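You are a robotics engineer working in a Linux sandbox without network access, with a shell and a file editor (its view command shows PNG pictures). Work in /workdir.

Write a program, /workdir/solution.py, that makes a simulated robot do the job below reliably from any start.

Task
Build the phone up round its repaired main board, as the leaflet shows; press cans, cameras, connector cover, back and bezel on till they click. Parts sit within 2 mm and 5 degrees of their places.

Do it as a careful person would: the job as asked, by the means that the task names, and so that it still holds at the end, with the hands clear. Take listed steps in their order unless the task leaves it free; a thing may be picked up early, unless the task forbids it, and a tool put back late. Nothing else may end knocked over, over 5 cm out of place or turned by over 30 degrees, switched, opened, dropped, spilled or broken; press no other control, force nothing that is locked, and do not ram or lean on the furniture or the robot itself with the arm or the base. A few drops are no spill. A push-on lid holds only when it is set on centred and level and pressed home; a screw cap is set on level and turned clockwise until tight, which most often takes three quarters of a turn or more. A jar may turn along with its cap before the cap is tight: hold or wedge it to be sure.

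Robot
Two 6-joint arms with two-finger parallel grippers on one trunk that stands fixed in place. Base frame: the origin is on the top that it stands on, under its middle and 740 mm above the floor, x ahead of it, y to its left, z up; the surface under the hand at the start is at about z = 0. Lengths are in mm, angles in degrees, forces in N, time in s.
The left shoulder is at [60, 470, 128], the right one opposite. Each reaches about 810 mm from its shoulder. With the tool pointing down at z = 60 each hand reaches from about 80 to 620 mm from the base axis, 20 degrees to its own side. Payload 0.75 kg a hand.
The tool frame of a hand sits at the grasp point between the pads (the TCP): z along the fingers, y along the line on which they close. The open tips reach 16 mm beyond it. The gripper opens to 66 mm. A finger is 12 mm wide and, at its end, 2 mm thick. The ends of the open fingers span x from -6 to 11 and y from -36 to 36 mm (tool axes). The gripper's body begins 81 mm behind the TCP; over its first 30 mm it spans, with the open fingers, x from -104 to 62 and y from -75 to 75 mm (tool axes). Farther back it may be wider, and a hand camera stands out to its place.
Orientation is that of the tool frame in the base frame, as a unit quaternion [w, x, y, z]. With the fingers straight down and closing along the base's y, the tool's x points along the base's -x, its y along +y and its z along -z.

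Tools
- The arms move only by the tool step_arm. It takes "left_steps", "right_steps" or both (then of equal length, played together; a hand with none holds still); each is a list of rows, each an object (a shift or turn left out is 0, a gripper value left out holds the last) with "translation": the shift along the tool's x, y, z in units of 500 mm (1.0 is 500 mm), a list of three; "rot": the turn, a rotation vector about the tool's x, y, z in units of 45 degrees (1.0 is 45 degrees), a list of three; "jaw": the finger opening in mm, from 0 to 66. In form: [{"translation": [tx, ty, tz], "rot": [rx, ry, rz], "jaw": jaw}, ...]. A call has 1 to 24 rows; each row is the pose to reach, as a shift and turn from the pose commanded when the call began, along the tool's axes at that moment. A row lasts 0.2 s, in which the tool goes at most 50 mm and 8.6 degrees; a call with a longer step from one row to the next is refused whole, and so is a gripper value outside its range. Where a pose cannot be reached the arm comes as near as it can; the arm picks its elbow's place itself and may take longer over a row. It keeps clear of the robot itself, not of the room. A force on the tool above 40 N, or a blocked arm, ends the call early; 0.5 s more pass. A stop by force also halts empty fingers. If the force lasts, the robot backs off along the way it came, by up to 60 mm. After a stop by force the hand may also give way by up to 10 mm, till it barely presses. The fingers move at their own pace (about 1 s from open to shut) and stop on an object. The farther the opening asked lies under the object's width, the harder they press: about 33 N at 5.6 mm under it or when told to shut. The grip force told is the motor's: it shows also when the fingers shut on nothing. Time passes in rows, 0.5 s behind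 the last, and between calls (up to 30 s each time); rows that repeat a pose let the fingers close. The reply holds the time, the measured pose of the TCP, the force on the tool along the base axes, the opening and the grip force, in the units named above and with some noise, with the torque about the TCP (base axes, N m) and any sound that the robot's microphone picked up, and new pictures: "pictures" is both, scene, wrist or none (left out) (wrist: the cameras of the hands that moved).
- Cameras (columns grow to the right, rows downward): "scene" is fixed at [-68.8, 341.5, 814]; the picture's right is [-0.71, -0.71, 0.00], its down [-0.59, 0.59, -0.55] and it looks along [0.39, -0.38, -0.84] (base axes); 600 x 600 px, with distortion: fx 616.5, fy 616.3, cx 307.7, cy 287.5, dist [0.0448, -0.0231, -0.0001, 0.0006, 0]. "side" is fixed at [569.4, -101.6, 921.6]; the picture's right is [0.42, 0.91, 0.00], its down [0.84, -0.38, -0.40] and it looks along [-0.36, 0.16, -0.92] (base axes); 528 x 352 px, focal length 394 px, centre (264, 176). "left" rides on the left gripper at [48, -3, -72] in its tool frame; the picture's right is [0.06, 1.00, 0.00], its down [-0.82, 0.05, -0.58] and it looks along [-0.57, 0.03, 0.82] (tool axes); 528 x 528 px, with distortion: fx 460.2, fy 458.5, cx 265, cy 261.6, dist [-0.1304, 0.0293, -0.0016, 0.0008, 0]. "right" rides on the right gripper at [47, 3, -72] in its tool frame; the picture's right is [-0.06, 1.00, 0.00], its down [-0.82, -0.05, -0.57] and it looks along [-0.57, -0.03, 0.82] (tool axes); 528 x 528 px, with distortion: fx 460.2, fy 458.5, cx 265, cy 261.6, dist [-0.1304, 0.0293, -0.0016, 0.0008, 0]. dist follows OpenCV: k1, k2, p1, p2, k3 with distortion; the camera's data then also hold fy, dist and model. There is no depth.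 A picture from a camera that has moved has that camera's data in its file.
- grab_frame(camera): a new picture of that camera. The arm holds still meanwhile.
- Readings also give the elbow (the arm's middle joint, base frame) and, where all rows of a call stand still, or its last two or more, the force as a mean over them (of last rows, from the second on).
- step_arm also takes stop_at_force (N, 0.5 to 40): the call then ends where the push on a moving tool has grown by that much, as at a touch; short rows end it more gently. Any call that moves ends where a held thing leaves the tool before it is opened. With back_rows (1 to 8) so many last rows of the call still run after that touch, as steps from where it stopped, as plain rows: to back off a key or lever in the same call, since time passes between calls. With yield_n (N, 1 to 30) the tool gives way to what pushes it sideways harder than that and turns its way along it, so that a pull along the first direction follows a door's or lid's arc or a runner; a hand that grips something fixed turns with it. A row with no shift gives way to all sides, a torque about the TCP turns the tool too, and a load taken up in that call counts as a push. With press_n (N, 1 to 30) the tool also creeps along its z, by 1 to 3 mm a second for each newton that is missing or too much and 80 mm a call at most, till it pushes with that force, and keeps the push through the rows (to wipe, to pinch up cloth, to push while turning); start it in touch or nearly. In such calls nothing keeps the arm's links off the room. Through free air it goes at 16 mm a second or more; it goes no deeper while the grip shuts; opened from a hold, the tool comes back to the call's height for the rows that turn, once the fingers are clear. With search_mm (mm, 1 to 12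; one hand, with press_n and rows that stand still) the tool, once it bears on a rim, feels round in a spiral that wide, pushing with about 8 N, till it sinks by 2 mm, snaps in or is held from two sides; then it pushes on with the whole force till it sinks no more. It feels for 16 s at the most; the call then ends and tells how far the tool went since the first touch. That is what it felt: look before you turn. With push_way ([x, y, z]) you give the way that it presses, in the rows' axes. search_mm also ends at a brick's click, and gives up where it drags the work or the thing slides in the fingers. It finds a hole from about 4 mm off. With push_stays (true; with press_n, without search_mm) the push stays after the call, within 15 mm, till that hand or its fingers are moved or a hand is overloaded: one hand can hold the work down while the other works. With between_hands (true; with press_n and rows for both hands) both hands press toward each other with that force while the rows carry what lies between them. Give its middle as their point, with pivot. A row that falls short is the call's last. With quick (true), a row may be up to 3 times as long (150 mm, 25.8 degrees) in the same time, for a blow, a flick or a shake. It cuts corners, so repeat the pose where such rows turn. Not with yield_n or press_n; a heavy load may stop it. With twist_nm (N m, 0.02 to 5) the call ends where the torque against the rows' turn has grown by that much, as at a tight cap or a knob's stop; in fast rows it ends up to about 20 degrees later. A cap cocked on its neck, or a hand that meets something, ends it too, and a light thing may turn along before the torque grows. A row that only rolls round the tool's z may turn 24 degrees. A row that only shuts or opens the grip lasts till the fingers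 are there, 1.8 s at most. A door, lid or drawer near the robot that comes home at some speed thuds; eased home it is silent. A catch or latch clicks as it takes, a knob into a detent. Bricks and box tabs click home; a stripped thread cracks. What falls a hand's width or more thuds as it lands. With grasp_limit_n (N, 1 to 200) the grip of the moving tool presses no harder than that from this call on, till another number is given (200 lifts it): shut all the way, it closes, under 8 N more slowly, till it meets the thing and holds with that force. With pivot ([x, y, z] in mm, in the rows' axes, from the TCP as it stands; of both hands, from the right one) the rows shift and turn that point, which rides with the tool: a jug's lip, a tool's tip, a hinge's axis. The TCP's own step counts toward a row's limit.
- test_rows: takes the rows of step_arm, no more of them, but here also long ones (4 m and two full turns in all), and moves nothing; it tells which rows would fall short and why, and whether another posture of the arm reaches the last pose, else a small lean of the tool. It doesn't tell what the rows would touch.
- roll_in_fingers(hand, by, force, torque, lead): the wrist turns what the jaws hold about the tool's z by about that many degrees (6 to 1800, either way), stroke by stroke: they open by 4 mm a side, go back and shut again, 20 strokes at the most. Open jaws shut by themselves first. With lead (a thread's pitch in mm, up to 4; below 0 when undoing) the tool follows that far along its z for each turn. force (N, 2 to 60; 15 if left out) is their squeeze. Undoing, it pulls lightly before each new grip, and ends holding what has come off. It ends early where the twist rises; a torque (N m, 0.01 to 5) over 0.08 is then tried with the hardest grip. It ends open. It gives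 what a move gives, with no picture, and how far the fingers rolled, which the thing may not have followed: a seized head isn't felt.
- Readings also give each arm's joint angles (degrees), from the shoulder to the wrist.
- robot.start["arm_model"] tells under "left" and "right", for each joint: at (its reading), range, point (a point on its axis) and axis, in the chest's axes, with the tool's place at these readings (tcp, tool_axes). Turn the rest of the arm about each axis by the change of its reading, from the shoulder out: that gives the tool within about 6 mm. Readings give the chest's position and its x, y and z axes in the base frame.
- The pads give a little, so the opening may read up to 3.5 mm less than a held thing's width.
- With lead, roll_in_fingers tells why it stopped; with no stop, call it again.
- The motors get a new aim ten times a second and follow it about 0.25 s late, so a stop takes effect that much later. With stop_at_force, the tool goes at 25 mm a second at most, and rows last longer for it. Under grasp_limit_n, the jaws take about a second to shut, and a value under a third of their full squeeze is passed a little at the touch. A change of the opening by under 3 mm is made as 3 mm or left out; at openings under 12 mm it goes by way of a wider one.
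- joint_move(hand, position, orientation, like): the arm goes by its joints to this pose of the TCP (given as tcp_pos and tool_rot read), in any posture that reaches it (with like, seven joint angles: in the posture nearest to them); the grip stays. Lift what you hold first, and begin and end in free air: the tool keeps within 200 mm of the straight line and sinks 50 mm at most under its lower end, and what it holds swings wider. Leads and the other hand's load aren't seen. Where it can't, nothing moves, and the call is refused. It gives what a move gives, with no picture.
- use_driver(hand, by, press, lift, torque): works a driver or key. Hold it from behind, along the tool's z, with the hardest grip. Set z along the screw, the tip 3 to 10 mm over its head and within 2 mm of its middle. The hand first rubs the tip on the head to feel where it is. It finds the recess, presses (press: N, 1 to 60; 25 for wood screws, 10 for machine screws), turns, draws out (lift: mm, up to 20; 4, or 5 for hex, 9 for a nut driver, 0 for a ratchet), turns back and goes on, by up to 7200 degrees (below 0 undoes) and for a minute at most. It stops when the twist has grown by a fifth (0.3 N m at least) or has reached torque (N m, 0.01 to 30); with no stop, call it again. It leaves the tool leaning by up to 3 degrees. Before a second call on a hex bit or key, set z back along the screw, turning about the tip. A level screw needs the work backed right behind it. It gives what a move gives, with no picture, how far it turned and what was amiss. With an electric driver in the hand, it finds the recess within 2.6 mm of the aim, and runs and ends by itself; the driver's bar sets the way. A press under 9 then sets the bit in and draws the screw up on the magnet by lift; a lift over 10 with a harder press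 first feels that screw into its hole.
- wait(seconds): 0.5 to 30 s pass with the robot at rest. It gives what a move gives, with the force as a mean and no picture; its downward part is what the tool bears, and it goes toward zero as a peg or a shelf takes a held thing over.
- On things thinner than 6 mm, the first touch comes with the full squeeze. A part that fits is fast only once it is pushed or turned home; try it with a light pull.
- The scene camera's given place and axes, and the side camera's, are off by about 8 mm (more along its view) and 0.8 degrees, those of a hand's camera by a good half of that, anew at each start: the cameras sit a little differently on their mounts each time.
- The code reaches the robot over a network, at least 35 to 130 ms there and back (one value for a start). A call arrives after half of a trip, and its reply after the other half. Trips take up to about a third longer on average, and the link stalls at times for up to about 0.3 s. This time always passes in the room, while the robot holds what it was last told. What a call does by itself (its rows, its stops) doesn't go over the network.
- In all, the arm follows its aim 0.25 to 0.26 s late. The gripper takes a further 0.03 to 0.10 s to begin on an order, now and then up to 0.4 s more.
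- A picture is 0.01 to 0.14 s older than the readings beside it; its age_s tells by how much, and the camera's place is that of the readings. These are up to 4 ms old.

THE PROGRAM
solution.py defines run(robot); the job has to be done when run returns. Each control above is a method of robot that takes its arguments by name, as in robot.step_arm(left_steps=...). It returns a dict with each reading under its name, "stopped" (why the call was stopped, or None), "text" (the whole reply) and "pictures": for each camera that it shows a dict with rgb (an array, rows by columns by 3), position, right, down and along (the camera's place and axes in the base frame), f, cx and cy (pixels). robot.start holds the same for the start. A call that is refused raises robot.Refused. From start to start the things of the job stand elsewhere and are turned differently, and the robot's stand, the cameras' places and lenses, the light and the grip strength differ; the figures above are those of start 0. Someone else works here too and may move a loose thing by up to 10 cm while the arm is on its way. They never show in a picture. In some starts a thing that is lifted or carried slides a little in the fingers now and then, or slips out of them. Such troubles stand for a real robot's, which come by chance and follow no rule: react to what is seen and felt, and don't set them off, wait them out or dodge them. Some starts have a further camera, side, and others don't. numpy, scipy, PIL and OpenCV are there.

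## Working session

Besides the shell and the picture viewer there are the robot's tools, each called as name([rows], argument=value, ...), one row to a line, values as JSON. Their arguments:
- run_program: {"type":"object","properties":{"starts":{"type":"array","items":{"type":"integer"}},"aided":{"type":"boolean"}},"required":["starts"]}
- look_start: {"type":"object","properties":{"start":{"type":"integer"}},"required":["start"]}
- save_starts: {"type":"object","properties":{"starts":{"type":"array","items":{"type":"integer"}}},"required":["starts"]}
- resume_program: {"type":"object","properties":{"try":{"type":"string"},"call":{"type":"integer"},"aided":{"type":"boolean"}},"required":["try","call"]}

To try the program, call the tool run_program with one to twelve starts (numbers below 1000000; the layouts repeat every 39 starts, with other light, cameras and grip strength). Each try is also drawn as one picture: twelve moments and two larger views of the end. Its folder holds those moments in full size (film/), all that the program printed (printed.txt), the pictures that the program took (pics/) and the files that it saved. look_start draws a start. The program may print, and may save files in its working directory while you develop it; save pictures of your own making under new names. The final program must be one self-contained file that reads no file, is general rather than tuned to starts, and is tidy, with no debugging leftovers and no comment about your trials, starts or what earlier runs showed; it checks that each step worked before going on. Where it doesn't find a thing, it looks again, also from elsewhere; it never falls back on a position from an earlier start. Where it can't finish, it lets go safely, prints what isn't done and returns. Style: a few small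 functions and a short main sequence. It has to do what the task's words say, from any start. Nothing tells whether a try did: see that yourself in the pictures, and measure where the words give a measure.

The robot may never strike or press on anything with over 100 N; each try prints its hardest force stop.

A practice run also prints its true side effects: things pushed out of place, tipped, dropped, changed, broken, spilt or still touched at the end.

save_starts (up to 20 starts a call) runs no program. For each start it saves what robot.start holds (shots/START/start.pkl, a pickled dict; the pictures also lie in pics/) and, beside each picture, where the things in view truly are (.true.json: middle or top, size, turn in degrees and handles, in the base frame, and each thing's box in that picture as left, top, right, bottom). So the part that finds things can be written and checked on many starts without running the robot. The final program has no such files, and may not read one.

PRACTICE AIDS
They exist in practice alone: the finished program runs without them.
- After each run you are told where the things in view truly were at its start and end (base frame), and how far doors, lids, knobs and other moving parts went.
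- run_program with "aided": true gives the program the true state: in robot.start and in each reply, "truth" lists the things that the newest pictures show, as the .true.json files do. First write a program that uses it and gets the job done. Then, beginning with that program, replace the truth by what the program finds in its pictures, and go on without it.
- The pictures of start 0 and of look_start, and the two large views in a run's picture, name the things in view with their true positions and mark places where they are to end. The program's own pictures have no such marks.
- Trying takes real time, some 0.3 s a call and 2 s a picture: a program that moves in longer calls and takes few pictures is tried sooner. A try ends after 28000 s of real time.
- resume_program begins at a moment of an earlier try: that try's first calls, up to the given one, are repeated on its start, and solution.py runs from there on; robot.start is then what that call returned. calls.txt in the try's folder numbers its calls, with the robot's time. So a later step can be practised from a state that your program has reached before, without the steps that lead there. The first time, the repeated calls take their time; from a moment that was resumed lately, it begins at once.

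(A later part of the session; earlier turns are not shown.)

```bash
cd /workdir && cat src/30_vision.py src/35_models.py src/40_kin.py; ls runs | tail -8; cat dev/show.py dev/sim1.py
```

```text
# ---------------------------------------------------------------- seeing

EDGE_NOISE = 1.2  # pixels
PLAN_CELL = 3


def outline(x, y, w, h, r, spacing):
    """Points round a rounded rectangle, and the outward normals there."""
    points, normals = [], []
    for k, (u, v) in enumerate([(1, 1), (-1, 1), (-1, -1), (1, -1)]):
        corner = np.array([u * (w / 2 - r), v * (h / 2 - r)])
        n = int(np.ceil(r * 1.57 / spacing))
        a = np.pi / 2 * (k + (np.arange(n) + .5) / max(n, 1))
        arc = np.c_[np.cos(a), np.sin(a)]
        out = np.array([(0, 1), (-1, 0), (0, -1), (1, 0)][k])
        length = (h if k % 2 else w) - 2 * r
        n = int(round(length / spacing))
        along = np.outer((np.arange(n) + .5) / max(n, 1) * length, (-out[1], out[0]))
        points += [corner + r * arc, corner + r * out + along]
        normals += [arc, np.tile(out, (n, 1))]
    return np.vstack(points) + (x, y), np.vstack(normals)


class Body:
    """A rigid thing as a height map of rounded rectangles, each painted over the ones before."""
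    CELL = .1

    def __init__(self, bottom, shapes):
        self.bottom, self.shapes = bottom, shapes
        self.tops = np.array([-np.inf] + [s[5] for s in shapes])
        self.colours = np.array([(0, 0, 0)] + [s[6] for s in shapes], float)
        self.metal = np.array([False] + [s[6] in METALS for s in shapes])
        self.flank = np.array([1] + [np.nan if s[6] == TIN else .8 for s in shapes])  # tin sides mirror the ground
        self.half = np.max([np.abs(s[:2]) + np.array(s[2:4]) / 2 for s in shapes], 0) + 1
        self.map = np.zeros((2 * self.half / self.CELL).astype(int)[::-1], np.uint8)
        for k, shape in enumerate(shapes, 1):
            rim = (outline(*shape[:5], self.CELL)[0] + self.half) / self.CELL
            cv2.fillConvexPoly(self.map, rim.astype(np.int32), k)
        self.levels = np.unique(np.r_[self.tops[1:], np.arange(bottom, self.tops.max(), .3)])[::-1]
        self.points, self.tangents = map(np.vstack, zip(*map(self.edges, range(len(shapes)))))

    def at(self, xy):
        cell = ((xy + self.half) / self.CELL).astype(int)
        return self.map[cell[..., 1].clip(0, len(self.map) - 1), cell[..., 0].clip(0, self.map.shape[1] - 1)]

    def edges(self, k):
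        """Points on the upper and lower edges of one shape, with the edges' directions."""
        shape = self.shapes[k]
        size = max(shape[2:4])
        xy, out = outline(*shape[:5], np.clip(size / 40, min(size / 8, .7), 3))
        inner, outer = self.at(xy - .2 * out), self.at(xy + .2 * out)
        high = np.maximum(self.tops[inner], self.tops[outer])
        low = np.minimum(self.tops[inner], self.tops[outer]).clip(self.bottom)
        own = (inner == k + 1) & (outer <= k)
        step = own & (high - low > .3)
        tangent = np.c_[-out[:, 1], out[:, 0], 0 * high]
        return np.r_[np.c_[xy, high][own], np.c_[xy, low][step]], np.r_[tangent[own], tangent[step]]

    def cast(self, T, rays, gleam):
        """Depth and colour where the camera's rays meet this body, whose pose in the camera is T."""
        eye, rays = inv(T)[:3, 3], rays @ T[:3, :3]
        depth, colour = np.full(len(rays), np.inf), np.zeros((len(rays), 3))
        t = (self.levels - eye[2]) / np.minimum(rays[:, 2:], -1e-3)
        ends = eye[:2] + t[:, [0, -1], None] * rays[:, None, :2]
        near = np.flatnonzero(((ends.min(1) < self.half) & (ends.max(1) > -self.half)).all(1) & (t[:, 0] > 0))
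        shape = self.at(eye[:2] + t[near, :, None] * rays[near, None, :2])
        inside = self.tops[shape] >= self.levels
        hit = np.flatnonzero(inside.any(1))
        level = inside[hit].argmax(1)
        shape = shape[hit, level]
        shade = np.where(self.tops[shape] > self.levels[level], self.flank[shape], np.where(self.metal[shape], gleam, 1))
        depth[near[hit]], colour[near[hit]] = t[near[hit], level], self.colours[shape] * shade[:, None]
        return depth, colour.clip(0, 250)


class View:
    """One picture. A scene is a list of bodies, each with its pose in the camera."""

    def __init__(self, picture):
        self.rgb = cv2.GaussianBlur(picture["rgb"].astype(np.float32), (0, 0), .7)
        self.f = np.array([picture["f"], picture.get("fy", picture["f"])])
        self.centre = np.array([picture["cx"], picture["cy"]])
        self.dist = picture.get("dist", np.zeros(5))
        axes = np.array([picture["right"], picture["down"], picture["along"]]).T
        self.given = pose(picture["position"], Rotation.from_matrix(axes).as_matrix())
        self.clear = np.zeros(self.rgb.shape[:2], np.uint8)
        self.clear[4:-4, 4:-4] = 1

    def pixels(self, points):
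        k1, k2, p1, p2, k3 = self.dist
        x, y = np.moveaxis(points[..., :2] / np.maximum(points[..., 2:], 1e-3), -1, 0).clip(-1.2, 1.2)
        r = x * x + y * y
        radial = 1 + r * (k1 + r * (k2 + r * k3))
        return np.stack([x * radial + 2 * p1 * x * y + p2 * (r + 2 * x * x),
                         y * radial + 2 * p2 * x * y + p1 * (r + 2 * y * y)], -1) * self.f + self.centre

    def sample(self, uv, blur=0):
        image = cv2.GaussianBlur(self.rgb, (0, 0), blur) if blur else self.rgb
        return cv2.remap(image, uv.astype(np.float32), None, cv2.INTER_LINEAR)

    def shows(self, uv):
        return self.clear[uv[..., 1].clip(0, len(self.clear) - 1).astype(int),
                          uv[..., 0].clip(0, self.clear.shape[1] - 1).astype(int)] > 0

    def edges(self, body, T, scene, gleam):
        """The edge points of a body that should show in a scene, with the change of colour at each."""
        points, tangents = carry(T, body.points), body.tangents @ T[:3, :3].T
        shown = self.shows(self.pixels(points))
        points, aside = points[shown], self.aside(points[shown], tangents[shown])
        rays = np.r_[points + 1.3 * aside, points - 1.3 * aside] / np.tile(points[:, 2:], (2, 1))
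        depth, colour = np.full(len(rays), np.inf), np.tile(np.array(TABLE, float), (len(rays), 1))
        for other, P in scene:
            d, c = other.cast(P, rays, gleam)
            colour[d < depth], depth = c[d < depth], np.minimum(d, depth)
        ahead, behind = colour.reshape(2, -1, 3)
        contrast = norm(unit(ahead) - unit(behind), axis=1) + np.abs(np.log(ahead.sum(1) / behind.sum(1)))
        good = (norm(ahead - behind, axis=1) > 22) & (contrast > .25)
        good &= np.abs(depth.reshape(2, -1).min(0) - points[:, 2]) < 1 + points[:, 2] / 150
        return Edges(self, T, points[good], aside[good], (ahead - behind)[good])

    def aside(self, points, tangents):
        """A step of one pixel across each edge."""
        return unit(np.cross(points, tangents)) * points[:, 2:] / self.f[0]

    def spot(self, camera, pattern, middle, reach):
        """Poses, best first, at which a pattern lies flat within reach of a point."""
        filled = np.where(self.clear[..., None], self.rgb, np.median(self.rgb[::4, ::4], (0, 1))).astype(np.float32)
        filled = tints(cv2.GaussianBlur(filled, (0, 0), .4 * PLAN_CELL * self.f[0] / norm(camera[:3, 3] - middle)))
        spread, finds = int(reach / PLAN_CELL), []
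        grid = lattice(np.array(pattern.shape[1::-1]) + 2 * spread, PLAN_CELL)
        for yaw in np.arange(-180, 180, 5):
            uv = self.pixels(carry(np.float32(inv(camera) @ flat(*middle, yaw)), grid))
            plan = cv2.remap(filled, np.float32(uv), None, cv2.INTER_LINEAR, borderMode=cv2.BORDER_REPLICATE)
            _, best, _, cell = cv2.minMaxLoc(cv2.matchTemplate(plan, pattern, cv2.TM_CCOEFF_NORMED))
            finds.append((best, flat(*middle, yaw) @ flat(*(np.array(cell) - spread) * PLAN_CELL)))
        return best_first(finds)


def best_first(scored):
    return [item for _, item in sorted(scored, key=lambda pair: -pair[0])]


def tints(rgb):
    """Brightness and two colour differences, which a change of light shifts but hardly stretches."""
    return np.log(rgb + 15) @ np.float32([[.1, .1, .1], [-1, 1, 0], [-.5, -.5, 1]]).T


def lattice(size, scale):
    x, y = ((np.arange(n) - (n - 1) / 2) * scale for n in size)
    return np.float32(np.dstack([*np.meshgrid(x, y), np.zeros(size[::-1])]))


def plan_of(things):
    """Bodies at their poses on the table, seen from straight above; the first is the largest."""
    size = (2 * (things[0][0].half + 5) / PLAN_CELL).astype(int)
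    grid = lattice(3 * size, PLAN_CELL / 3)
    image = np.tile(np.float32(TABLE), (*grid.shape[:2], 1))
    for body, T in things:
        shape = body.at(carry(inv(T), grid)[..., :2])
        image[shape > 0] = body.colours[shape[shape > 0]]
    return tints(cv2.resize(cv2.GaussianBlur(image, (0, 0), 1.5), size, interpolation=cv2.INTER_AREA))


class Edges:
    """Edge points of one thing, in its own frame, to be matched to a picture."""

    def __init__(self, view, T, points, aside, change):
        self.view, self.change = view, change
        self.points, self.aside = carry(inv(T), points), aside @ T[:3, :3]

    def project(self, T):
        """Places and normals in the picture, and how a twist of pose T shifts each edge along its normal."""
        def pixels(P):
            return self.view.pixels(carry(P, self.points))
        uv = pixels(T)
        normals = unit(self.view.pixels(carry(T, self.points + self.aside)) - uv)
        return uv, normals, np.stack([((pixels(T @ twist(e / 100)) - uv) * normals).sum(1) * 100
                                      for e in np.eye(6)], 1)

    def offsets(self, uv, normals, reach):
        """How far along its normal each edge truly lies, and a weight for that."""
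        line = uv[:, None] + np.arange(-reach - 1, reach + 1.1, .5)[:, None] * normals[:, None]
        value = (self.view.sample(line) * unit(self.change)[:, None]).sum(2)
        slope = (value[:, 2:] - value[:, :-2]) * self.view.shows(line[:, 1:-1])
        steps = np.arange(-reach, reach + .1, .5)
        before, middle, after = slope[:, :-2], slope[:, 1:-1], slope[:, 2:]
        peaks = np.where((middle > before) & (middle >= after) & (before * after != 0), middle, 0)
        best = (np.sqrt(peaks.clip(0)) * np.exp(-(steps / reach) ** 2 / 2)).argmax(1)
        a, b, c, peak = (x[np.arange(len(uv)), best] for x in (before, middle, after, peaks))
        fine = .25 * (a - c) / np.minimum(a - 2 * b + c, -1e-6)
        return steps[best] + fine.clip(-.3, .3), ((peak - 2) / 6).clip(0, 1)

    def scores(self, T, moves, blur):
        """For each twist of pose T, how well the colours on both sides of the edges match."""
        some = np.linspace(0, len(self.points) - 1, min(len(self.points), 150)).astype(int)
        points, aside, change = self.points[some], self.aside[some] * blur, self.change[some]
        turned = T[:3, :3] @ Rotation.from_rotvec(moves[:, 3:], degrees=True).as_matrix()
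        uv = self.view.pixels(np.float32(np.r_[points + aside, points - aside]) @ np.float32(turned).mT
                              + np.float32(carry(T, moves[:, None, :3])))
        ahead, behind = np.split(self.view.sample(uv, blur / 2), 2, axis=1)
        along = ((ahead - behind) * unit(change)).sum(2)
        across = norm(ahead - behind - along[..., None] * unit(change), axis=2)
        seen = np.logical_and(*np.split(self.view.shows(uv), 2, axis=1))
        return (np.tanh(2 * (along - across * (along > 0)) / norm(change, axis=1).clip(40)) * seen).mean(1)

    def search(self, T, doubt):
        """Coarse to fine, the twists of pose T that are worth refining."""
        random, J = np.random.default_rng(0), self.project(T)[2]
        scatter = np.sqrt(((J @ doubt) * J).sum(1).mean())
        if scatter < 1.2:
            return []

        def draw(cov, count):
            return random.normal(size=(count, 6)) @ np.linalg.cholesky(cov).T
        blur = np.clip(scatter / 3, 1.5, 7)
        moves = 1.3 * draw(doubt, int(np.clip(30 * scatter ** 2, 200, 3000)))
        for _ in range(2 if scatter < 4 else 5):
            odds = self.scores(T, moves, blur) - .002 * ((moves @ inv(doubt)) * moves).sum(1)
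            best = moves[np.argsort(-odds)[:16]]
            near = inv(inv(doubt) + 6 * J.T @ J / len(J) / blur ** 2)
            moves, blur = np.r_[best, np.repeat(best, 20, 0) + draw(near, 320)], max(1.5, blur * .7)
        return best[[0, 3, 9]]

    def align(self, T, doubt, move, reaches):
        """Refine a twist of pose T by least squares."""
        prior = inv(doubt)
        for reach in reaches:
            uv, normals, J = self.project(T @ twist(move))
            (offset, weight), step = self.offsets(uv, normals, reach), np.zeros(6)
            noise = EDGE_NOISE ** 2 * max(1, len(uv) / 150)
            for _ in range(4):
                miss = offset - J @ step
                w = weight / (1 + (4 * miss / reach) ** 2) ** 2 / noise
                information = J.T @ (J * w[:, None])
                step = solve(information + prior, J.T @ (w * offset) - prior @ move)
            move = move + step
        met = (weight > .1) * np.exp(-(miss / 1.2) ** 2)
        share = met.sum() / max(self.view.shows(uv).sum(), .6 * len(uv))
        return Fit(T @ twist(move), share, move, information, prior @ move)

    def fit(self, T, doubt):
        if len(self.points) < 12:
            return Fit(T, np.nan)
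        fits = [self.align(T, doubt, move, (4, 3, 2)) for move in (np.zeros(6), *self.search(T, doubt))]
        best = max(fits, key=lambda fit: fit.share - .002 * fit.move @ fit.pull)
        return self.align(T, doubt, best.move, (2, 2))


@dataclass
class Fit:
    """A pose in a picture, the share of edges that met there, and how firmly and which way they pull on it."""
    pose: np.ndarray
    share: float
    move: np.ndarray = None
    information: np.ndarray = None
    pull: np.ndarray = None

# ---------------------------------------------------------------- the kit (mm; y runs to the phone's top)

TABLE, MAT, PINK, WHITE = (90, 115, 95), (200, 195, 180), (185, 112, 122), (232, 230, 222)
STEEL, SHINY, TIN, FLOOR = (140, 140, 142), (185, 183, 178), (140, 140, 135), (92, 96, 100)
DARK, BLACK, GREY, LENS = (42, 42, 42), (22, 22, 22), (80, 80, 82), (30, 35, 65)
BLUE, NAVY, TEAL, CYAN = (45, 60, 175), (35, 58, 90), (40, 80, 88), (50, 138, 143)
GOLD, ORANGE, RED, GREEN = (190, 140, 40), (205, 125, 40), (200, 45, 50), (85, 130, 95)
METALS = STEEL, SHINY, TIN, GOLD
GLEAMS = 1, 1.35, 1.8  # how much brighter metal may look, where it mirrors the light
BOTH = (-1, 1)


def box(w, h, top, colour, x=0, y=0, r=0):
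    return x, y, w, h, r, top, colour


def disc(d, top, colour, x=0, y=0):
    return x, y, d, d, d / 2, top, colour


JIG = Body(0, [
    box(111.7, 195.7, 8, STEEL, r=8), box(51, 128, 22, BLACK),
    *[disc(7.2, 9.8, SHINY, 46 * u, 86 * v) for u in BOTH for v in BOTH],
    *[box(7, 13.5, 24.7, BLUE, 36.2 * u, y, .8) for u in BOTH for y in (62, -12)],
    *[box(35.5, 9.2, 26.2, BLUE, 0, 79.2 * v, .8) for v in BOTH]])
FRAME = Body(22.5, [
    box(63.5, 147.3, 31.4, TEAL, r=5.4), box(57.5, 141.3, 25.1, FLOOR, r=3.3),
    *[box(21.8, 9, 27.3, DARK, 18 * u, 66.2) for u in BOTH], box(57.5, 1.5, 27.3, DARK, y=61.9),
    *[box(57.5, 1.5, top, DARK, y=y) for y, top in ((20.8, 30.3), (-33.7, 30.2), (-50.5, 27.3))],
    *[box(1.4, 54.5, 30.3, DARK, 28.2 * u, -6.45) for u in BOTH], box(1.5, 20, 27.3, DARK, -5.25, -60.7),
    disc(14.3, 26.4, DARK, -17, -42.1), disc(10.5, 25.1, FLOOR, -17, -42.1),
    box(22.6, 15.3, 27.7, SHINY, 16.3, -42.2)])
SHAPES = {
    "main board": [
        box(56.7, 38, 1.5, NAVY, r=2), box(7.1, 11.2, 4.7, GREY, 21.5, 12.5, .5),
        box(15, 15, 1.9, SHINY, -19, 8.9), box(13.2, 13.2, 1.6, NAVY, -19, 8.9),
        box(12.5, 12.5, 1.9, SHINY, -19, -8.1), box(10.7, 10.7, 1.6, NAVY, -19, -8.1),
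        box(6.4, 2.2, 1.8, GOLD, -19, 8.9), box(5.1, 2.2, 1.8, GOLD, -19, -8.1),
        box(17.9, 20, 2.1, SHINY, 1, 5), box(15.6, 17.6, 2, DARK, 1, 5),
        box(9.9, 11.9, 2.1, SHINY, 20, -4), box(7.6, 9.6, 2, DARK, 20, -4),
        box(17.8, 4.9, 2.1, GOLD, 1, -13.5), box(15.6, 2.6, 2, DARK, 1, -13.5)],
    "large can": [box(19.9, 22, 2.4, TIN), *[disc(1, 2.4, DARK, 5 * u, 6 * v) for u in BOTH for v in BOTH]],
    "small can": [box(11.8, 14, 2.4, TIN), disc(1, 2.4, DARK)],
    "large camera": [box(12.4, 12.4, 3.6, DARK), box(12.2, 12.2, 3.8, TIN), disc(9.4, 4.1, DARK)],
    "small camera": [box(10, 10, 3.3, DARK), box(9.8, 9.8, 3.5, GOLD), disc(7.5, 3.9, DARK)],
    "connector cover": [box(20, 6.9, 2.2, ORANGE)],
    "coin motor": [disc(9.7, 3.5, TIN), disc(7.1, 3.6, RED)],
    "earpiece": [box(12.7, 6.8, 3.8, SHINY), box(9.5, 3.5, 3.9, DARK)],
    "charging board": [box(32.5, 18.7, .9, GREEN, r=2.2), box(8.5, 6.8, 3.5, SHINY, -11, -5.2, 1),
                       box(11.1, 4, 1.2, DARK, 7, 4.1)],
    "loudspeaker": [box(21.9, 18.5, 4.7, DARK, r=2.8), box(15.1, 11.2, 4.9, TIN), box(11, 7, 5, GREY)],
    "battery": [box(53, 51.5, 4.1, WHITE, r=1.5), box(52.7, 7.7, 4.1, GOLD, y=21.6)],
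    "coil plate": [box(53.7, 51.8, .7, DARK, r=1), disc(43.6, .9, ORANGE), disc(19.7, .9, DARK)],
    "SIM carrier": [box(23.2, 13, 1.4, TIN, -1, r=2), box(12.4, 9, 1.5, WHITE, -1), box(7.9, 6.3, 1.5, GOLD, -1.6),
                    box(2.4, 14.9, 2.2, TEAL, 11.3)],
    "back": [box(60.3, 144.4, 1, CYAN, r=5), disc(8.8, 1, DARK, -19, 50.3), disc(7, 1, DARK, -19, 33.3)],
    "bezel": [box(16.8, 32.9, 2.1, BLACK, r=2.6), disc(12.2, 2.4, TIN, y=8.5), disc(9.7, 2.4, LENS, y=8.5),
              disc(9, 2.4, TIN, y=-8.5), disc(6.5, 2.4, LENS, y=-8.5)]}
# Per hand: the width of its mat, and for each part its place on the mat and the size of its rest.
RESTS = {
    "left": (169.9, {
        "main board": (-35, -85, 41, 18), "earpiece": (48, 35, 7.8, 15.8), "coin motor": (45, -85, 15.9, 6.8),
        "loudspeaker": (-40, 90, 27.9, 9.9), "charging board": (30, 90, 39.9, 9.9),
        "large can": (-45, -20, 27.9, 10.8), "small can": (0, -20, 19.8, 7.9),
        "connector cover": (48, -20, 8.8, 15.8), "large camera": (-45, 35, 17.8, 7.8),
        "small camera": (0, 35, 15.8, 6.8)}),
    "right": (189.9, {
        "back": (45, -30, 30, 100), "battery": (-50, -80, 31, 31), "coil plate": (-50, 0, 31, 31),
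        "SIM carrier": (-62, 85, 14.8, 21.8), "bezel": (10, 90, 8.9, 39.8)})}
REST_TOP = 13
MATS = {side: Body(0, [box(width, 249.9, 5, MAT, r=6.3),
                       *[box(w, h, REST_TOP, PINK, x, y, .5) for x, y, w, h in rests.values()]])
        for side, (width, rests) in RESTS.items()}
BODIES = {name: Body(0, shapes) for name, shapes in SHAPES.items()}


# ---------------------------------------------------------------- the arms

UPPER_ARM, FOREARM, HAND, CRANK = 305.9, 300, 199.8, 11.3
WIDE = 66.
SIGN = {"left": -1, "right": 1}
FLANGE = turn("y", 90)
DOWN = turn("y", 180)
LOWEST, HIGHEST = np.array([-170, -60, 21, -170, 8, -170]), np.array([170, 68, 165, 170, 123, 170])
STIFFNESS = np.array([250, 265, 227, 80, 80, 40])  # N m a radian
OFFSETS = [(.2, .2, 1.2), (.2, .7, .2), (.2, 1.5, .2), (3, .2, .2), (.2, 2.5, .2), (.2, .2, 3)]


def links(side, q):
    s = SIGN[side]
    return [pose((60, -470 * s, 128), turn("z", s * q[0])), pose(rot=turn("y", q[1] + CRANK - 90)),
            pose((UPPER_ARM, 0, 0), turn("y", q[2] - CRANK)), pose((FOREARM, 0, 0), turn("x", s * q[3])),
            pose(rot=turn("y", q[4])), pose((HAND, 0, 0), turn("x", s * q[5]) @ FLANGE)]


def forward(side, q):
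    return np.linalg.multi_dot(links(side, q))


def backward(side, T):
    """The joint angles for a pose of the tool."""
    s = SIGN[side]
    wrist = carry(T, (0, 0, -HAND)) - (60, -470 * s, 128)
    span = min(norm(wrist), UPPER_ARM + FOREARM - .01)
    heading, bend, up = np.degrees([
        np.arctan2(wrist[1], wrist[0]),
        np.arccos((span ** 2 - UPPER_ARM ** 2 - FOREARM ** 2) / (2 * UPPER_ARM * FOREARM)),
        np.arcsin(unit(wrist)[2]) + np.arccos((UPPER_ARM ** 2 + span ** 2 - FOREARM ** 2) / (2 * UPPER_ARM * span))])
    hand = (turn("z", heading) @ turn("y", bend - up)).T @ T[:3, :3] @ FLANGE.T
    a, b, c = Rotation.from_matrix(hand).as_euler("XYX", degrees=True)
    return np.array([s * heading, 90 - CRANK - up, bend + CRANK, s * a, b, s * c])



def sag(q):
    """How far the arm's weight bends each joint."""
    upper, fore = np.sin(np.radians([q[1] + CRANK, q[1] + q[2]]))
    return np.array([0, 1.13 * upper + .8 * fore, .33 * fore, 0, .08, 0])


def band(q):
    """How far each joint's friction lets it trail its aim."""
    return np.array([.14, .45 + .45 * sag(q)[1], .33, .17, .28, .16])


032_start20
033_start0
033_start1
033_start14
034_start0
034_start14
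034_start22
034_start3
#!/usr/bin/env python3
# usage: show.py dir cols x0 y0 x1 y1 scale n n n ...   (crop in 528-px rotated coords)
import sys,cv2,numpy as np,glob
d=sys.argv[1]; 
if not d.startswith('/'): d=sorted(glob.glob(f'/workdir/runs/*{d}'))[-1]
cols=int(sys.argv[2]); x0,y0,x1,y1=[int(x)*2 for x in sys.argv[3:7]]; sc=float(sys.argv[7]); ims=[]
for n in sys.argv[8:]:
    f=glob.glob(f'{d}/**/v{int(n):03d}.jpg',recursive=True)[0]
    im=cv2.resize(cv2.imread(f)[y0:y1,x0:x1],None,fx=sc/2,fy=sc/2,interpolation=cv2.INTER_AREA if sc<2 else cv2.INTER_CUBIC); cv2.putText(im,n,(3,16),0,.55,(0,0,255),2); ims.append(im)
while len(ims)%cols: ims.append(ims[0]*0)
cv2.imwrite('/workdir/dev/m.png',np.vstack([np.hstack(ims[k:k+cols]) for k in range(0,len(ims),cols)]))
exec(open('/workdir/dev/head.py').read())
run=sys.argv[1]; t0,t1=map(float,sys.argv[2:4])
L=pickle.load(open(sorted(glob.glob(f'/workdir/runs/*{run}'))[-1]+'/log.pkl','rb'))
for l in L:
    if t0<l['t']<t1: print('%.1f'%l['t'],l['tips'][:3,3],'aim-q',l['aim']-l['q'],'q',l['q'][[0,1,2,4]],np.array(l['F']),l['o'])
```

```bash
cd /workdir && grep -n "==\|!!\|SIM\|settle" runs/034_start3/full.txt | awk '/slide_in/{f=1} f' | cut -c1-220 | head -90
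```

```text
114:== slide_in t=174 SIM carrier right
117:  v036 SIM carrier      n 219 share 0.91 [-0.04  0.   -0.02  0.04  0.07 -0.17] sd [0.21 0.05 0.17 0.39] 0.0s g0
120:  v037 SIM carrier      n 204 share 0.91 [-0.02 -0.   -0.01  0.    0.   -0.05] sd [0.2  0.03 0.16 0.29] 0.0s g0
121:  settle True 8s [-0.23  2.92 -4.98 -0.33  0.29  0.17] -> [ 0.31  0.17  0.33 -0.67  0.81  0.01]
124:  v038 SIM carrier      n 136 share 0.96 [-0.02 -0.    0.01 -0.    0.03 -0.01] sd [0.19 0.06 0.16 0.28] 0.0s g2
125:  settle True 12s [ 0.05  1.58  0.11 -0.73  0.82  0.02] -> [-0.57 -0.08  0.65 -1.68  0.93 -0.23]
128:  v039 SIM carrier      n 203 share 0.93 [-0.02 -0.   -0.01 -0.   -0.03 -0.02] sd [0.19 0.06 0.15 0.27] 0.0s g0
129:  settle True 9s [-0.59  1.06  0.54 -1.67  0.94 -0.23] -> [-0.    0.03  1.01 -1.63  1.04  0.29]
132:  v040 SIM carrier      n 143 share 0.95 [-0.02 -0.    0.01 -0.02 -0.01 -0.02] sd [0.19 0.06 0.15 0.26] 0.0s g2
133:  settle True 5s [-0.    1.34  0.9  -1.62  1.18  0.34] -> [-0.14 -0.07  0.72 -1.78  1.19  0.34]
136:  v041 SIM carrier      n 128 share 0.95 [-0.01 -0.   -0.02 -0.03 -0.05 -0.02] sd [0.18 0.06 0.15 0.26] 0.0s g2
137:  settle True 7s [-0.05  1.59  0.58 -1.7   1.17  0.33] -> [ 0.26 -0.27  1.05 -1.97  1.64  0.01]
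140:  v042 SIM carrier      n 186 share 0.93 [-0.01 -0.   -0.03 -0.01 -0.05 -0.02] sd [0.18 0.06 0.15 0.25] 0.0s g0
141:  settle True 5s [ 0.18  1.3   1.06 -1.92  1.62  0.01] -> [ 0.19  0.15  1.29 -2.24  1.94  0.14]
144:  v043 SIM carrier      n 186 share 0.95 [-0.02 -0.   -0.03 -0.    0.01 -0.02] sd [0.18 0.06 0.14 0.25] 0.0s g0
145:  settle True 6s [ 0.01  2.1   1.4  -2.25  1.96  0.09] -> [-0.38 -0.2   1.26 -3.1   2.15 -0.14]
148:  v044 SIM carrier      n 170 share 0.91 [-0.02 -0.   -0.04 -0.   -0.11 -0.02] sd [0.17 0.06 0.14 0.25] 0.0s g0
149:  settle True 10s [-0.28  1.53  1.38 -2.99  2.16 -0.14] -> [-0.71 -0.11  1.71 -3.43  2.45 -0.42]
152:  v045 SIM carrier      n 162 share 0.84 [-0.03  0.02 -0.03  0.   -0.03 -0.02] sd [0.17 0.06 0.14 0.24] 0.0s g0
153:  settle True 5s [-0.84  1.72  1.91 -3.39  2.43 -0.38] -> [-0.45 -0.25  1.5  -3.61  2.64 -0.03]
156:  v046 SIM carrier      n 135 share 0.77 [-0.03  0.01 -0.03  0.   -0.06 -0.01] sd [0.17 0.06 0.14 0.24] 0.0s g0
157:  v046 SIM carrier      n 135 share 0.87 [-0.03  0.02 -0.48  0.01 -2.11 -0.09] sd [0.26 0.21 1.51 0.56] 0.1s g0
158:  settle True 7s [-0.16  1.33  1.54 -3.58  2.64  0.02] -> [ 0.08 -0.35  2.02 -3.88  3.15  0.04]
161:  v047 SIM carrier      n 124 share 0.77 [-0.03  0.01 -0.03  0.01 -0.08 -0.01] sd [0.17 0.06 0.14 0.25] 0.0s g0
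162:  v047 SIM carrier      n 124 share 0.87 [-0.03  0.02 -0.46  0.13 -1.98 -0.1 ] sd [0.26 0.21 1.51 0.56] 0.2s g0
165:  v048 SIM carrier      n 140 share 0.82 [ 0.25 -0.08 -0.3  -0.35  0.74 -0.38] sd [1.04 0.34 0.54 1.04] 0.1s g0
166:== push_in t=268 SIM carrier right
167:  settle True 6s [ 0.32  8.54  2.33 -2.03  1.98 -0.87] -> [ 0.59 -0.64 -0.59 -1.1   0.52 -0.35]
168:  settle True 4s [ 0.64  1.4  -0.59 -1.1   0.52 -0.35] -> [ 0.29 -0.07  0.17 -1.32  1.03  0.15]
169:  settle True 5s [ 0.34  1.97  0.17 -1.32  1.03  0.15] -> [ 0.61  0.16 -0.12 -1.83  1.23  0.02]
170:  settle True 1s [ 0.65  2.2  -0.12 -1.83  1.23  0.02] -> [-0.49  0.46 -0.48 -2.21  1.65  0.09]
171:  settle True 7s [-0.45  2.5  -0.48 -2.21  1.65  0.09] -> [ 0.52  0.26 -0.06 -2.98  1.89  0.2 ]
172:  settle True 9s [ 0.56  2.3  -0.07 -2.98  1.89  0.2 ] -> [ 0.07 -0.41 -0.43 -3.54  2.54 -0.1 ]
173:  settle True 5s [ 0.11  1.62 -0.43 -3.54  2.54 -0.1 ] -> [-0.13  0.22  0.2  -4.01  3.04 -0.1 ]
176:  settle True 6s [ 0.02  2.2   0.28 -4.02  3.01 -0.11] -> [-0.29  0.3   0.29 -4.71  3.19 -0.09]
179:  settle True 8s [-0.17  2.46  0.46 -4.7   3.18 -0.17] -> [ 0.25  0.02 -0.09 -5.29  3.42  0.03]
184:SIM carrier: the frame is not where it should be
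185:== recover t=326 SIM carrier right
196:== confirm t=346 SIM carrier right
199:  v058 SIM carrier      n   8 share nan None sd [1.71 1.71 0.86 5.  ] 0.0s g0
202:  v059 SIM carrier      n   6 share nan None sd [1.71 1.71 0.82 5.  ] 0.0s g0
203:confirm SIM carrier False [265. -67.  27.] -> [264.5 -67.   26.7] tilt 2 t=351
207:  v060 SIM carrier      n 249 share 0.49 [ 0.23  0.05  0.15 -0.29  2.53  0.47] sd [2.26 2.26 1.26 5.  ] 0.3s g1
208:  v060 SIM carrier      n 250 share 0.50 [ 0.01  0.01  0.01 -0.02  0.14  0.04] sd [0.56 0.56 0.31 1.25] 0.1s g2
209:  v060 SIM carrier      n 175 share 0.69 [ 0.33  1.04  0.41  1.09  3.99 -0.01] sd [3.03 3.03 2.03 5.  ] 0.5s g2
210:  v060 SIM carrier      n 174 share 0.69 [-0.   -0.    0.02  0.09  0.23 -0.02] sd [0.76 0.76 0.51 1.25] 0.1s g2
211:  v060 SIM carrier      n 249 share 0.50 [-0.77  0.79  0.3  -0.32  2.96  0.61] sd [2.35 2.35 1.35 5.  ] 0.4s g1
212:  v060 SIM carrier      n 250 share 0.50 [ 0.01  0.01  0.01 -0.02  0.15  0.03] sd [0.59 0.59 0.34 1.25] 0.1s g2
213:  v060 SIM carrier      n 272 share 0.40 [ 0.57 -3.15 -0.86 -2.21 -5.7   2.75] sd [3.5 3.5 2.5 5. ] 0.5s g1
214:  v060 SIM carrier      n 239 share 0.42 [-0.06  0.02 -0.04 -0.19 -0.11  0.06] sd [0.88 0.88 0.62 1.25] 0.1s g1
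215:  v060 SIM carrier      n 263 share 0.51 [-1.07 -4.09  0.12 -0.24  0.2   0.26] sd [1.88 1.88 0.88 5.  ] 0.3s g1
216:  v060 SIM carrier      n 263 share 0.50 [-0.01 -0.09  0.   -0.01  0.01  0.21] sd [0.47 0.47 0.22 1.25] 0.2s g1
217:  v060 SIM carrier      n 273 share 0.39 [ 0.47  1.01 -0.98 -2.92 -6.8   2.81] sd [3.5 3.5 2.5 5. ] 0.5s g2
218:  v060 SIM carrier      n 290 share 0.39 [-0.09 -0.04  0.02 -0.16  0.09  0.12] sd [0.88 0.88 0.62 1.25] 0.1s g0
219:  v060 SIM carrier      n 264 share 0.37 [-0.76 -0.4   0.1   0.27  0.52 -0.72] sd [1.88 1.88 0.88 5.  ] 0.3s g1
220:  v060 SIM carrier      n 263 share 0.38 [-0.02 -0.    0.    0.02  0.02  0.01] sd [0.47 0.47 0.22 1.25] 0.1s g1
221:  v060 SIM carrier      n 219 share 0.48 [-1.21  0.31  0.13 -0.94 -1.18  1.65] sd [3.5 3.5 2.5 5. ] 0.6s g2
222:  v060 SIM carrier      n 223 share 0.47 [-0.03  0.   -0.   -0.07 -0.06  0.13] sd [0.88 0.88 0.62 1.25] 0.1s g1
223:== confirm t=354 SIM carrier right
226:  v061 SIM carrier      n 174 share 0.69 [-0.27  0.13 -0.3  -0.29 -0.97 -0.01] sd [2.22 2.22 1.28 5.  ] 0.3s g2
229:  v062 SIM carrier      n 170 share 0.57 [-0.13 -0.05 -0.64  0.94  0.49 -0.12] sd [0.23 0.11 1.11 0.48] 0.0s g2
232:  v063 SIM carrier      n 178 share 0.66 [-0.06  0.05 -0.55 -0.35  1.03  0.14] sd [0.19 0.09 0.95 0.36] 0.0s g2
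233:confirm SIM carrier True [263. -65.  32.] -> [262.8 -65.2  30.1] tilt 3 t=367
234:== choose_grip t=367 SIM carrier right
235:SIM carrier: the SIM carrier cannot be gripped where it lies
236:== recover t=367 SIM carrier right
249:== confirm t=384 SIM carrier right
252:  v069 SIM carrier      n 179 share 0.68 [ 0.04 -0.07 -0.06 -0.26  0.08 -0.09] sd [2.1  2.1  1.13 5.  ] 0.4s g2
255:  v070 SIM carrier      n 173 share 0.63 [-0.17  0.01 -0.79  0.83  0.74 -0.12] sd [0.2  0.1  1.01 0.49] 0.0s g2
256:confirm SIM carrier True [263. -65.  30.] -> [262.6 -65.2  29.2] tilt 3 t=391
257:== choose_grip t=391 SIM carrier right
258:SIM carrier: the SIM carrier cannot be gripped where it lies
259:== recover t=391 SIM carrier right
270:== confirm t=408 SIM carrier right
273:  v076 SIM carrier      n 177 share 0.69 [ 0.02 -0.02 -0.1  -0.41  0.07  0.08] sd [2.03 2.03 1.05 5.  ] 0.3s g2
276:  v077 SIM carrier      n 175 share 0.70 [-0.21  0.03 -0.99  0.55  1.05 -0.07] sd [0.18 0.1  0.93 0.49] 0.0s g2
277:confirm SIM carrier True [262. -65.  29.] -> [262.4 -65.1  28.1] tilt 2 t=415
278:== push_in t=415 SIM carrier right
281:  settle True 4s [-0.06  8.62 -2.22  0.09  0.31  0.06] -> [-0.31  0.25  0.01 -0.07  0.32  0.14]
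```

```bash
cd /workdir && sed -n 160,200p runs/034_start3/full.txt | cut -c1-200; python3 dev/sim1.py 034_start3 268 327 | cut -c1-200; python3 dev/show.py 034_start3 3 130 130 430 430 2 47 48 49 50 51 52
```

```text
  v047 frame            n 337 share 0.66 [-0.04 -0.21 -0.02  0.01 -0.   -0.05] sd [0.32 0.17 0.22 0.19] 0.1s g2
  v047 SIM carrier      n 124 share 0.77 [-0.03  0.01 -0.03  0.01 -0.08 -0.01] sd [0.17 0.06 0.14 0.25] 0.0s g0
  v047 SIM carrier      n 124 share 0.87 [-0.03  0.02 -0.46  0.13 -1.98 -0.1 ] sd [0.26 0.21 1.51 0.56] 0.2s g0
  v048 jig              n  47 share 0.85 [-0.04  0.01  0.06  0.02  0.01  0.01] sd [0.23 0.21 0.26 0.11] 0.0s g2
  v048 frame            n 379 share 0.68 [-0.06  0.04  0.01 -0.01 -0.   -0.05] sd [0.38 0.27 0.21 0.25] 0.1s g2
  v048 SIM carrier      n 140 share 0.82 [ 0.25 -0.08 -0.3  -0.35  0.74 -0.38] sd [1.04 0.34 0.54 1.04] 0.1s g0
== push_in t=268 SIM carrier right
  settle True 6s [ 0.32  8.54  2.33 -2.03  1.98 -0.87] -> [ 0.59 -0.64 -0.59 -1.1   0.52 -0.35]
  settle True 4s [ 0.64  1.4  -0.59 -1.1   0.52 -0.35] -> [ 0.29 -0.07  0.17 -1.32  1.03  0.15]
  settle True 5s [ 0.34  1.97  0.17 -1.32  1.03  0.15] -> [ 0.61  0.16 -0.12 -1.83  1.23  0.02]
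  settle True 1s [ 0.65  2.2  -0.12 -1.83  1.23  0.02] -> [-0.49  0.46 -0.48 -2.21  1.65  0.09]
  settle True 7s [-0.45  2.5  -0.48 -2.21  1.65  0.09] -> [ 0.52  0.26 -0.06 -2.98  1.89  0.2 ]
  settle True 9s [ 0.56  2.3  -0.07 -2.98  1.89  0.2 ] -> [ 0.07 -0.41 -0.43 -3.54  2.54 -0.1 ]
  settle True 5s [ 0.11  1.62 -0.43 -3.54  2.54 -0.1 ] -> [-0.13  0.22  0.2  -4.01  3.04 -0.1 ]
  v049 jig              n 137 share 0.63 [ 0.07  0.15  0.01  0.03 -0.01 -0.  ] sd [0.28 0.27 0.3  0.11] 0.1s g1
  v049 frame            n  56 share 0.31 [ 0.    0.01  0.01  0.    0.01 -0.  ] sd [0.33 0.17 0.21 0.19] 0.0s g2
  settle True 6s [ 0.02  2.2   0.28 -4.02  3.01 -0.11] -> [-0.29  0.3   0.29 -4.71  3.19 -0.09]
  v050 jig              n 113 share 0.57 [-0.24  0.07  0.21  0.03  0.03 -0.01] sd [0.22 0.19 0.24 0.11] 0.0s g2
  v050 frame            n  53 share 0.25 [-0.    0.01  0.02  0.    0.01 -0.01] sd [0.33 0.18 0.22 0.19] 0.0s g0
  settle True 8s [-0.17  2.46  0.46 -4.7   3.18 -0.17] -> [ 0.25  0.02 -0.09 -5.29  3.42  0.03]
  v051 jig              n 120 share 0.60 [ 0.09 -0.03 -0.05 -0.02 -0.   -0.02] sd [0.22 0.2  0.24 0.1 ] 0.0s g2
  v051 frame            n  50 share 0.25 [ 0.  0.  0.  0.  0. -0.] sd [0.31 0.17 0.19 0.19] 0.0s g2
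  v052 jig              n 194 share 0.74 [-0.08 -0.03  0.12  0.03  0.01 -0.01] sd [0.24 0.24 0.25 0.09] 0.1s g0
  v052 frame            n 552 share 0.30 [ 0.05 -0.04  0.   -0.   -0.    0.11] sd [0.6  0.53 0.18 0.54] 0.2s g2
SIM carrier: the frame is not where it should be
== recover t=326 SIM carrier right
  v053 jig              n 633 share 0.79 [ 6.1   0.   -0.09 -0.12  0.03  4.16] sd [ 5.  5. 10.  3.] 0.6s g0
  v053 jig              n 610 share 0.79 [ 0.01  0.01  0.   -0.02  0.02  0.01] sd [1.25 1.25 2.5  0.75] 0.2s g0
  v054 jig              n 446 share 0.80 [ 0.45 -0.11 -0.13 -0.03 -0.07  0.  ] sd [0.29 0.29 0.32 0.09] 0.1s g0
  v054 frame            n1007 share 0.21 [ 0.09 -0.19  0.02  0.   -0.    0.02] sd [0.91 0.88 0.22 0.88] 0.3s g2
  v055 jig              n 393 share 0.76 [-0.2   0.    0.08 -0.02  0.04 -0.01] sd [0.55 0.56 0.25 0.09] 0.2s g0
  v055 frame            n 782 share 0.66 [-6.12 -0.43  2.53 -0.55 -0.47  1.16] sd [2.2  2.19 2.01 2.19] 0.5s g0
  v056 jig              n 320 share 0.90 [ 0.12 -0.22 -0.22 -0.04  0.   -0.  ] sd [0.4  0.42 0.23 0.11] 0.1s g0
  v056 frame            n 933 share 0.70 [-0.66  0.21 -0.4   0.28  1.51  0.05] sd [0.6  0.26 0.47 0.16] 0.1s g0
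  v057 right mat        n 476 share 0.59 [ 0.66 -2.46  0.56 -0.24  0.91  3.37] sd [ 5.  5. 10.  3.] 0.7s g2
  v057 right mat        n 463 share 0.61 [-0.04 -0.02 -0.09  0.08  0.01  0.  ] sd [1.25 1.25 2.5  0.75] 0.2s g0
== confirm t=346 SIM carrier right
  v058 jig              n 225 share 0.89 [ 0.02 -0.15 -0.37 -0.05 -0.04 -0.04] sd [0.42 0.44 0.56 0.1 ] 0.2s g0
  v058 frame            n 889 share 0.71 [-0.3   0.01 -0.01  0.19  0.63 -0.03] sd [0.4  0.16 0.34 0.12] 0.1s g0
  v058 SIM carrier      n   8 share nan None sd [1.71 1.71 0.86 5.  ] 0.0s g0
  v059 jig              n 332 share 0.91 [ 0.05  0.31  0.12  0.03 -0.02 -0.03] sd [0.27 0.28 0.22 0.09] 0.1s g0
270.4 [ 263.7  -114.57   20.05] aim-q [ 0.06 -0.19 -0.1  -0.08 -0.09  0.15] q [ 55.3    9.52 120.21  30.59] [ 3.   4.7 -1.7] 0.0
272.2 [ 264.77 -107.25   24.57] aim-q [ 0.02  0.51 -0.27  0.48  0.13 -0.25] q [ 55.93  10.9  116.4   34.85] [-2.4 -4.  -0.6] 0.0
273.1 [ 264.27 -106.28   24.56] aim-q [ 0.27  0.65  0.36  0.55 -0.74 -0.17] q [ 56.02  10.93 116.42  34.68] [2.4 1.3 3.3] 0.0
274.1 [ 263.57 -105.17   23.36] aim-q [ 0.41  0.65  0.22 -0.34 -0.48  0.76] q [ 55.99  10.95 116.88  33.79] [3.3 4.6 3.9] 0.0
275.1 [ 263.61 -105.01   23.35] aim-q [ 0.07  0.79  0.16 -0.24 -0.26  0.53] q [ 56.01  10.89 117.03  33.5 ] [1.8 3.6 4. ] 0.0
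276.0 [ 263.42 -105.39   22.97] aim-q [ 0.1   0.6   0.19 -0.52 -0.27  0.78] q [ 55.91  10.92 117.07  33.57] [3.3 6.5 3. ] 0.0
277.0 [ 263.39 -105.29   22.25] aim-q [ 0.31  0.65  0.15 -0.13 -0.48  0.21] q [ 56.05  10.94 117.22  33.19] [3.2 2.3 3.7] 0.0
277.9 [ 263.42 -104.96   22.14] aim-q [ 0.34  0.66  0.18  0.01 -0.7   0.07] q [ 56.09  10.95 117.26  33.02] [ 1.8 -1.2  3.6] 0.0
278.9 [ 263.89 -104.04   21.6 ] aim-q [ 0.2   0.73 -0.09  0.29 -0.13 -0.28] q [ 56.27  10.92 117.54  32.15] [4.2 2.5 4.3] 0.0
279.8 [ 263.76 -103.92   22.21] aim-q [-0.07  0.7  -0.46  0.25  0.03 -0.39] q [ 56.27  10.95 117.28  32.61] [-4.4 -7.1 -2.5] 0.0
280.8 [ 264.25 -103.09   21.98] aim-q [ 0.26  0.69  0.04  0.41 -0.35 -0.22] q [ 56.33  10.94 117.48  31.97] [5.  5.1 3.5] 0.0
281.7 [ 264.06 -102.89   21.88] aim-q [ 0.31  0.72 -0.03  0.49 -0.56 -0.28] q [ 56.38  10.96 117.47  31.95] [ 2.1 -0.3  2.1] 0.0
282.7 [ 263.64 -100.78   22.47] aim-q [ 0.28  0.73 -0.13 -0.06 -0.35  0.04] q [ 56.48  10.97 117.48  31.56] [ 0.7 -3.2  4.2] 0.0
283.7 [ 263.74 -100.69   22.57] aim-q [-0.09  0.52 -0.4  -0.19  0.34 -0.07] q [ 56.47  10.98 117.44  31.58] [-3.  -3.3 -0.5] 0.0
284.6 [ 263.49 -102.11   22.49] aim-q [-0.11  0.41 -0.46 -0.08  0.15 -0.02] q [ 56.38  10.93 117.41  32.03] [-3.2 -3.6 -4.5] 0.0
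285.6 [ 264.63 -100.37   22.85] aim-q [ 0.2   0.63  0.19  0.26 -0.36 -0.14] q [ 56.47  10.97 117.4   31.41] [4.3 2.2 3.7] 0.0
286.5 [264.54 -99.13  22.63] aim-q [ 0.26  0.68  0.12  0.31 -0.29  0.02] q [ 56.64  10.96 117.6   30.74] [4.3 2.6 5. ] 0.0
287.5 [264.52 -99.05  22.61] aim-q [ 0.27  0.76  0.07  0.7  -0.39 -0.39] q [ 56.75  10.93 117.66  30.58] [ 1.4 -0.8  3.7] 0.0
288.4 [264.32 -98.89  22.61] aim-q [ 0.33  0.7   0.19  0.87 -0.76 -0.7 ] q [ 56.8   10.97 117.56  30.71] [-1.  -6.5  1.9] 0.0
289.4 [264.52 -95.93  23.5 ] aim-q [ 0.35  0.74  0.13 -0.03 -0.19  0.  ] q [ 56.86  10.96 117.66  29.9 ] [3.5 0.7 4.8] 0.0
290.4 [264.18 -96.46  23.21] aim-q [ 0.02  0.04  0.1  -0.24  0.49 -0.  ] q [ 56.84  10.95 117.72  29.97] [3.2 5.9 1.5] 0.0
291.3 [264.4  -97.62  23.13] aim-q [ 0.11 -0.03  0.04 -0.36  0.33  0.25] q [ 56.66  10.93 117.7   30.3 ] [ 2.7  6.9 -0.4] 0.0
292.3 [263.66 -98.14  22.44] aim-q [ 0.27  0.28  0.13 -0.23 -0.2   0.2 ] q [ 56.69  10.93 117.84  30.27] [4.9 5.1 3.5] 0.0
293.2 [263.18 -95.94  22.91] aim-q [ 0.23  0.71  0.14 -0.2  -0.15  0.18] q [ 56.97  10.89 117.97  29.56] [3.7 2.9 4.6] 0.0
294.2 [263.24 -95.84  22.5 ] aim-q [-0.1   0.71  0.14  0.23 -0.19 -0.27] q [ 57.03  10.92 118.04  29.35] [1.1 4.1 4.6] 0.0
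295.1 [263.27 -95.89  22.41] aim-q [-0.04  0.71  0.   -0.04 -0.39  0.22] q [ 56.92  10.94 118.05  29.41] [-3.2 -3.3  2.5] 0.0
296.1 [263.44 -95.9   22.4 ] aim-q [-0.15  0.78 -0.03  0.33 -0.34 -0.27] q [ 56.99  10.9  118.12  29.21] [-3.5 -2.   3. ] 0.0
297.1 [263.54 -95.9   22.4 ] aim-q [-0.17  0.73 -0.02  0.42 -0.48 -0.39] q [ 56.97  10.91 118.11  29.22] [-3.1 -3.2  2.2] 0.0
298.0 [265.37 -94.25  22.87] aim-q [-0.19  0.66  0.06  0.44 -0.   -0.45] q [ 56.97  10.99 118.04  28.63] [1.8 2.7 4. ] 0.0
299.0 [264.98 -95.55  22.69] aim-q [-0.15  0.33 -0.44 -0.07  0.61  0.07] q [ 56.86  10.95 118.04  29.03] [-3.8 -3.3 -3.1] 0.0
299.9 [264.8  -97.41  22.21] aim-q [ 0.17 -0.   -0.32 -0.06  0.25  0.36] q [ 56.72  10.94 118.01  29.58] [-1.9 -4.4 -5.4] 0.0
300.9 [264.16 -95.42  22.8 ] aim-q [ 0.18  0.23  0.32  0.16 -0.36  0.11] q [ 56.95  10.98 117.9   29.36] [4.3 4.9 2.5] 0.0
301.8 [263.77 -94.71  22.49] aim-q [ 0.23  0.6   0.26  0.06 -0.41  0.12] q [ 57.04  10.98 118.08  28.93] [3.6 3.6 4.2] 0.0
302.8 [264.33 -94.4   22.38] aim-q [ 0.27  0.71  0.13  0.09 -0.22  0.08] q [ 57.05  10.94 118.26  28.43] [3.9 3.5 4.8] 0.0
303.8 [263.23 -93.36  22.46] aim-q [ 0.02  0.7   0.12  0.58 -0.37 -0.44] q [ 57.35  10.97 118.16  28.43] [3.9 2.  3.3] 0.0
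304.7 [263.32 -93.46  22.36] aim-q [-0.29  0.73 -0.    0.77 -0.32 -0.9 ] q [ 57.33  10.98 118.18  28.41] [-1.7 -1.1  0.1] 0.0
305.7 [264.4  -94.02  22.17] aim-q [-0.17  0.73 -0.04  0.69 -0.33 -0.63] q [ 57.13  10.99 118.24  28.31] [-1.4 -0.7 -0.8] 0.0
306.4 [264.4  -94.02  22.07] aim-q [-0.04  0.71 -0.09  0.44 -0.07 -0.24] q [ 57.13  11.   118.24  28.3 ] [-0.9 -1.9  0.3] 0.0
307.5 [264.01 -92.11  22.19] aim-q [ 0.28  0.66  0.12 -0.46 -0.28  0.72] q [ 57.13  11.01 118.45  27.64] [3.8 4.2 3.9] 0.0
308.5 [263.69 -92.59  21.69] aim-q [ 0.25  0.77 -0.16 -0.44 -0.28  0.59] q [ 57.13  10.98 118.64  27.48] [ 0.6 -0.7  1.8] 0.0
309.4 [264.49 -91.    22.18] aim-q [ 0.24  0.66 -0.14 -0.36 -0.18  0.59] q [ 57.21  11.06 118.5   27.17] [-1.2 -2.8  2.4] 0.0
310.4 [264.8  -91.07  22.28] aim-q [-0.04  0.52 -0.51 -0.65  0.66  0.73] q [ 57.18  11.02 118.57  27.04] [-3.6 -3.2 -1.3] 0.0
311.4 [264.96 -92.2   21.98] aim-q [ 0.04  0.31 -0.48 -0.51  0.44  0.75] q [ 57.06  11.06 118.45  27.5 ] [-3.7 -5.3 -3.2] 0.0
312.3 [264.68 -92.02  22.08] aim-q [ 0.28  0.46 -0.19 -0.33 -0.03  0.66] q [ 57.14  11.05 118.43  27.51] [-0.5 -2.6  0. ] 0.0
313.1 [264.67 -91.91  22.08] aim-q [ 0.16  0.31 -0.2  -0.41  0.15  0.73] q [ 57.13  11.06 118.42  27.51] [ 2.2  1.8 -0.2] 0.0
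314.1 [264.33 -90.95  22.54] aim-q [ 0.33  0.74  0.14  0.02 -0.32  0.33] q [ 57.31  10.98 118.5   27.09] [2.7 2.7 4.7] 0.0
315.1 [263.55 -90.26  22.04] aim-q [ 0.28  0.57  0.24  0.23 -0.57  0.13] q [ 57.47  11.08 118.47  27.01] [-0.9 -3.9  1.9] 0.0
316.0 [263.24 -89.16  22.42] aim-q [ 0.11  0.74  0.18  0.42 -0.41 -0.1 ] q [ 57.66  11.02 118.58  26.58] [ 0.4 -2.7  3.9] 0.0
317.0 [263.41 -89.39  22.33] aim-q [-0.15  0.7  -0.02  0.54 -0.37 -0.45] q [ 57.6   11.06 118.51  26.73] [-6.7 -6.8 -0.8] 0.0
317.9 [264.55 -88.13  23.24] aim-q [-0.03  0.76 -0.02 -0.2  -0.2   0.19] q [ 57.41  11.03 118.55  26.32] [-0.8 -1.4  3.6] 0.0
318.9 [265.34 -88.43  23.15] aim-q [-0.01  0.22 -0.03 -0.7   0.56  0.63] q [ 57.3   11.07 118.53  26.33] [ 2.1  5.6 -0.8] 0.0
319.9 [264.6  -90.37  22.35] aim-q [-0.02  0.01 -0.15 -0.32  0.29  0.39] q [ 57.27  11.07 118.49  26.94] [-0.6  1.7 -4.3] 0.0
320.8 [263.99 -89.69  22.45] aim-q [ 0.21  0.33  0.07 -0.36 -0.14  0.45] q [ 57.37  11.04 118.57  26.72] [5.3 3.8 1.7] 0.0
321.6 [263.89 -89.69  22.45] aim-q [ 0.07  0.26 -0.09 -0.43  0.12  0.42] q [ 57.38  11.03 118.58  26.72] [ 1.8  2.5 -0.7] 0.0
323.8 [ 263.92 -105.43   35.3 ] aim-q [ 0.04 -0.12 -0.18  0.36 -0.06 -0.2 ] q [ 56.14  10.14 114.81  37.72] [-1.1 -1.8 -6. ] 0.0
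325.8 [ 263.86 -105.31   35.91] aim-q [ 0.13 -0.12 -0.04  0.12 -0.34  0.26] q [ 56.05  10.14 114.67  38.  ] [-1.8 -1.8 -5. ] 65.6
326.5 [ 263.98 -105.18   36.1 ] aim-q [ 0.12 -0.07 -0.09  0.12 -0.22  0.26] q [ 56.06  10.09 114.72  37.89] [-2.3 -1.1 -5.7] 65.6
```

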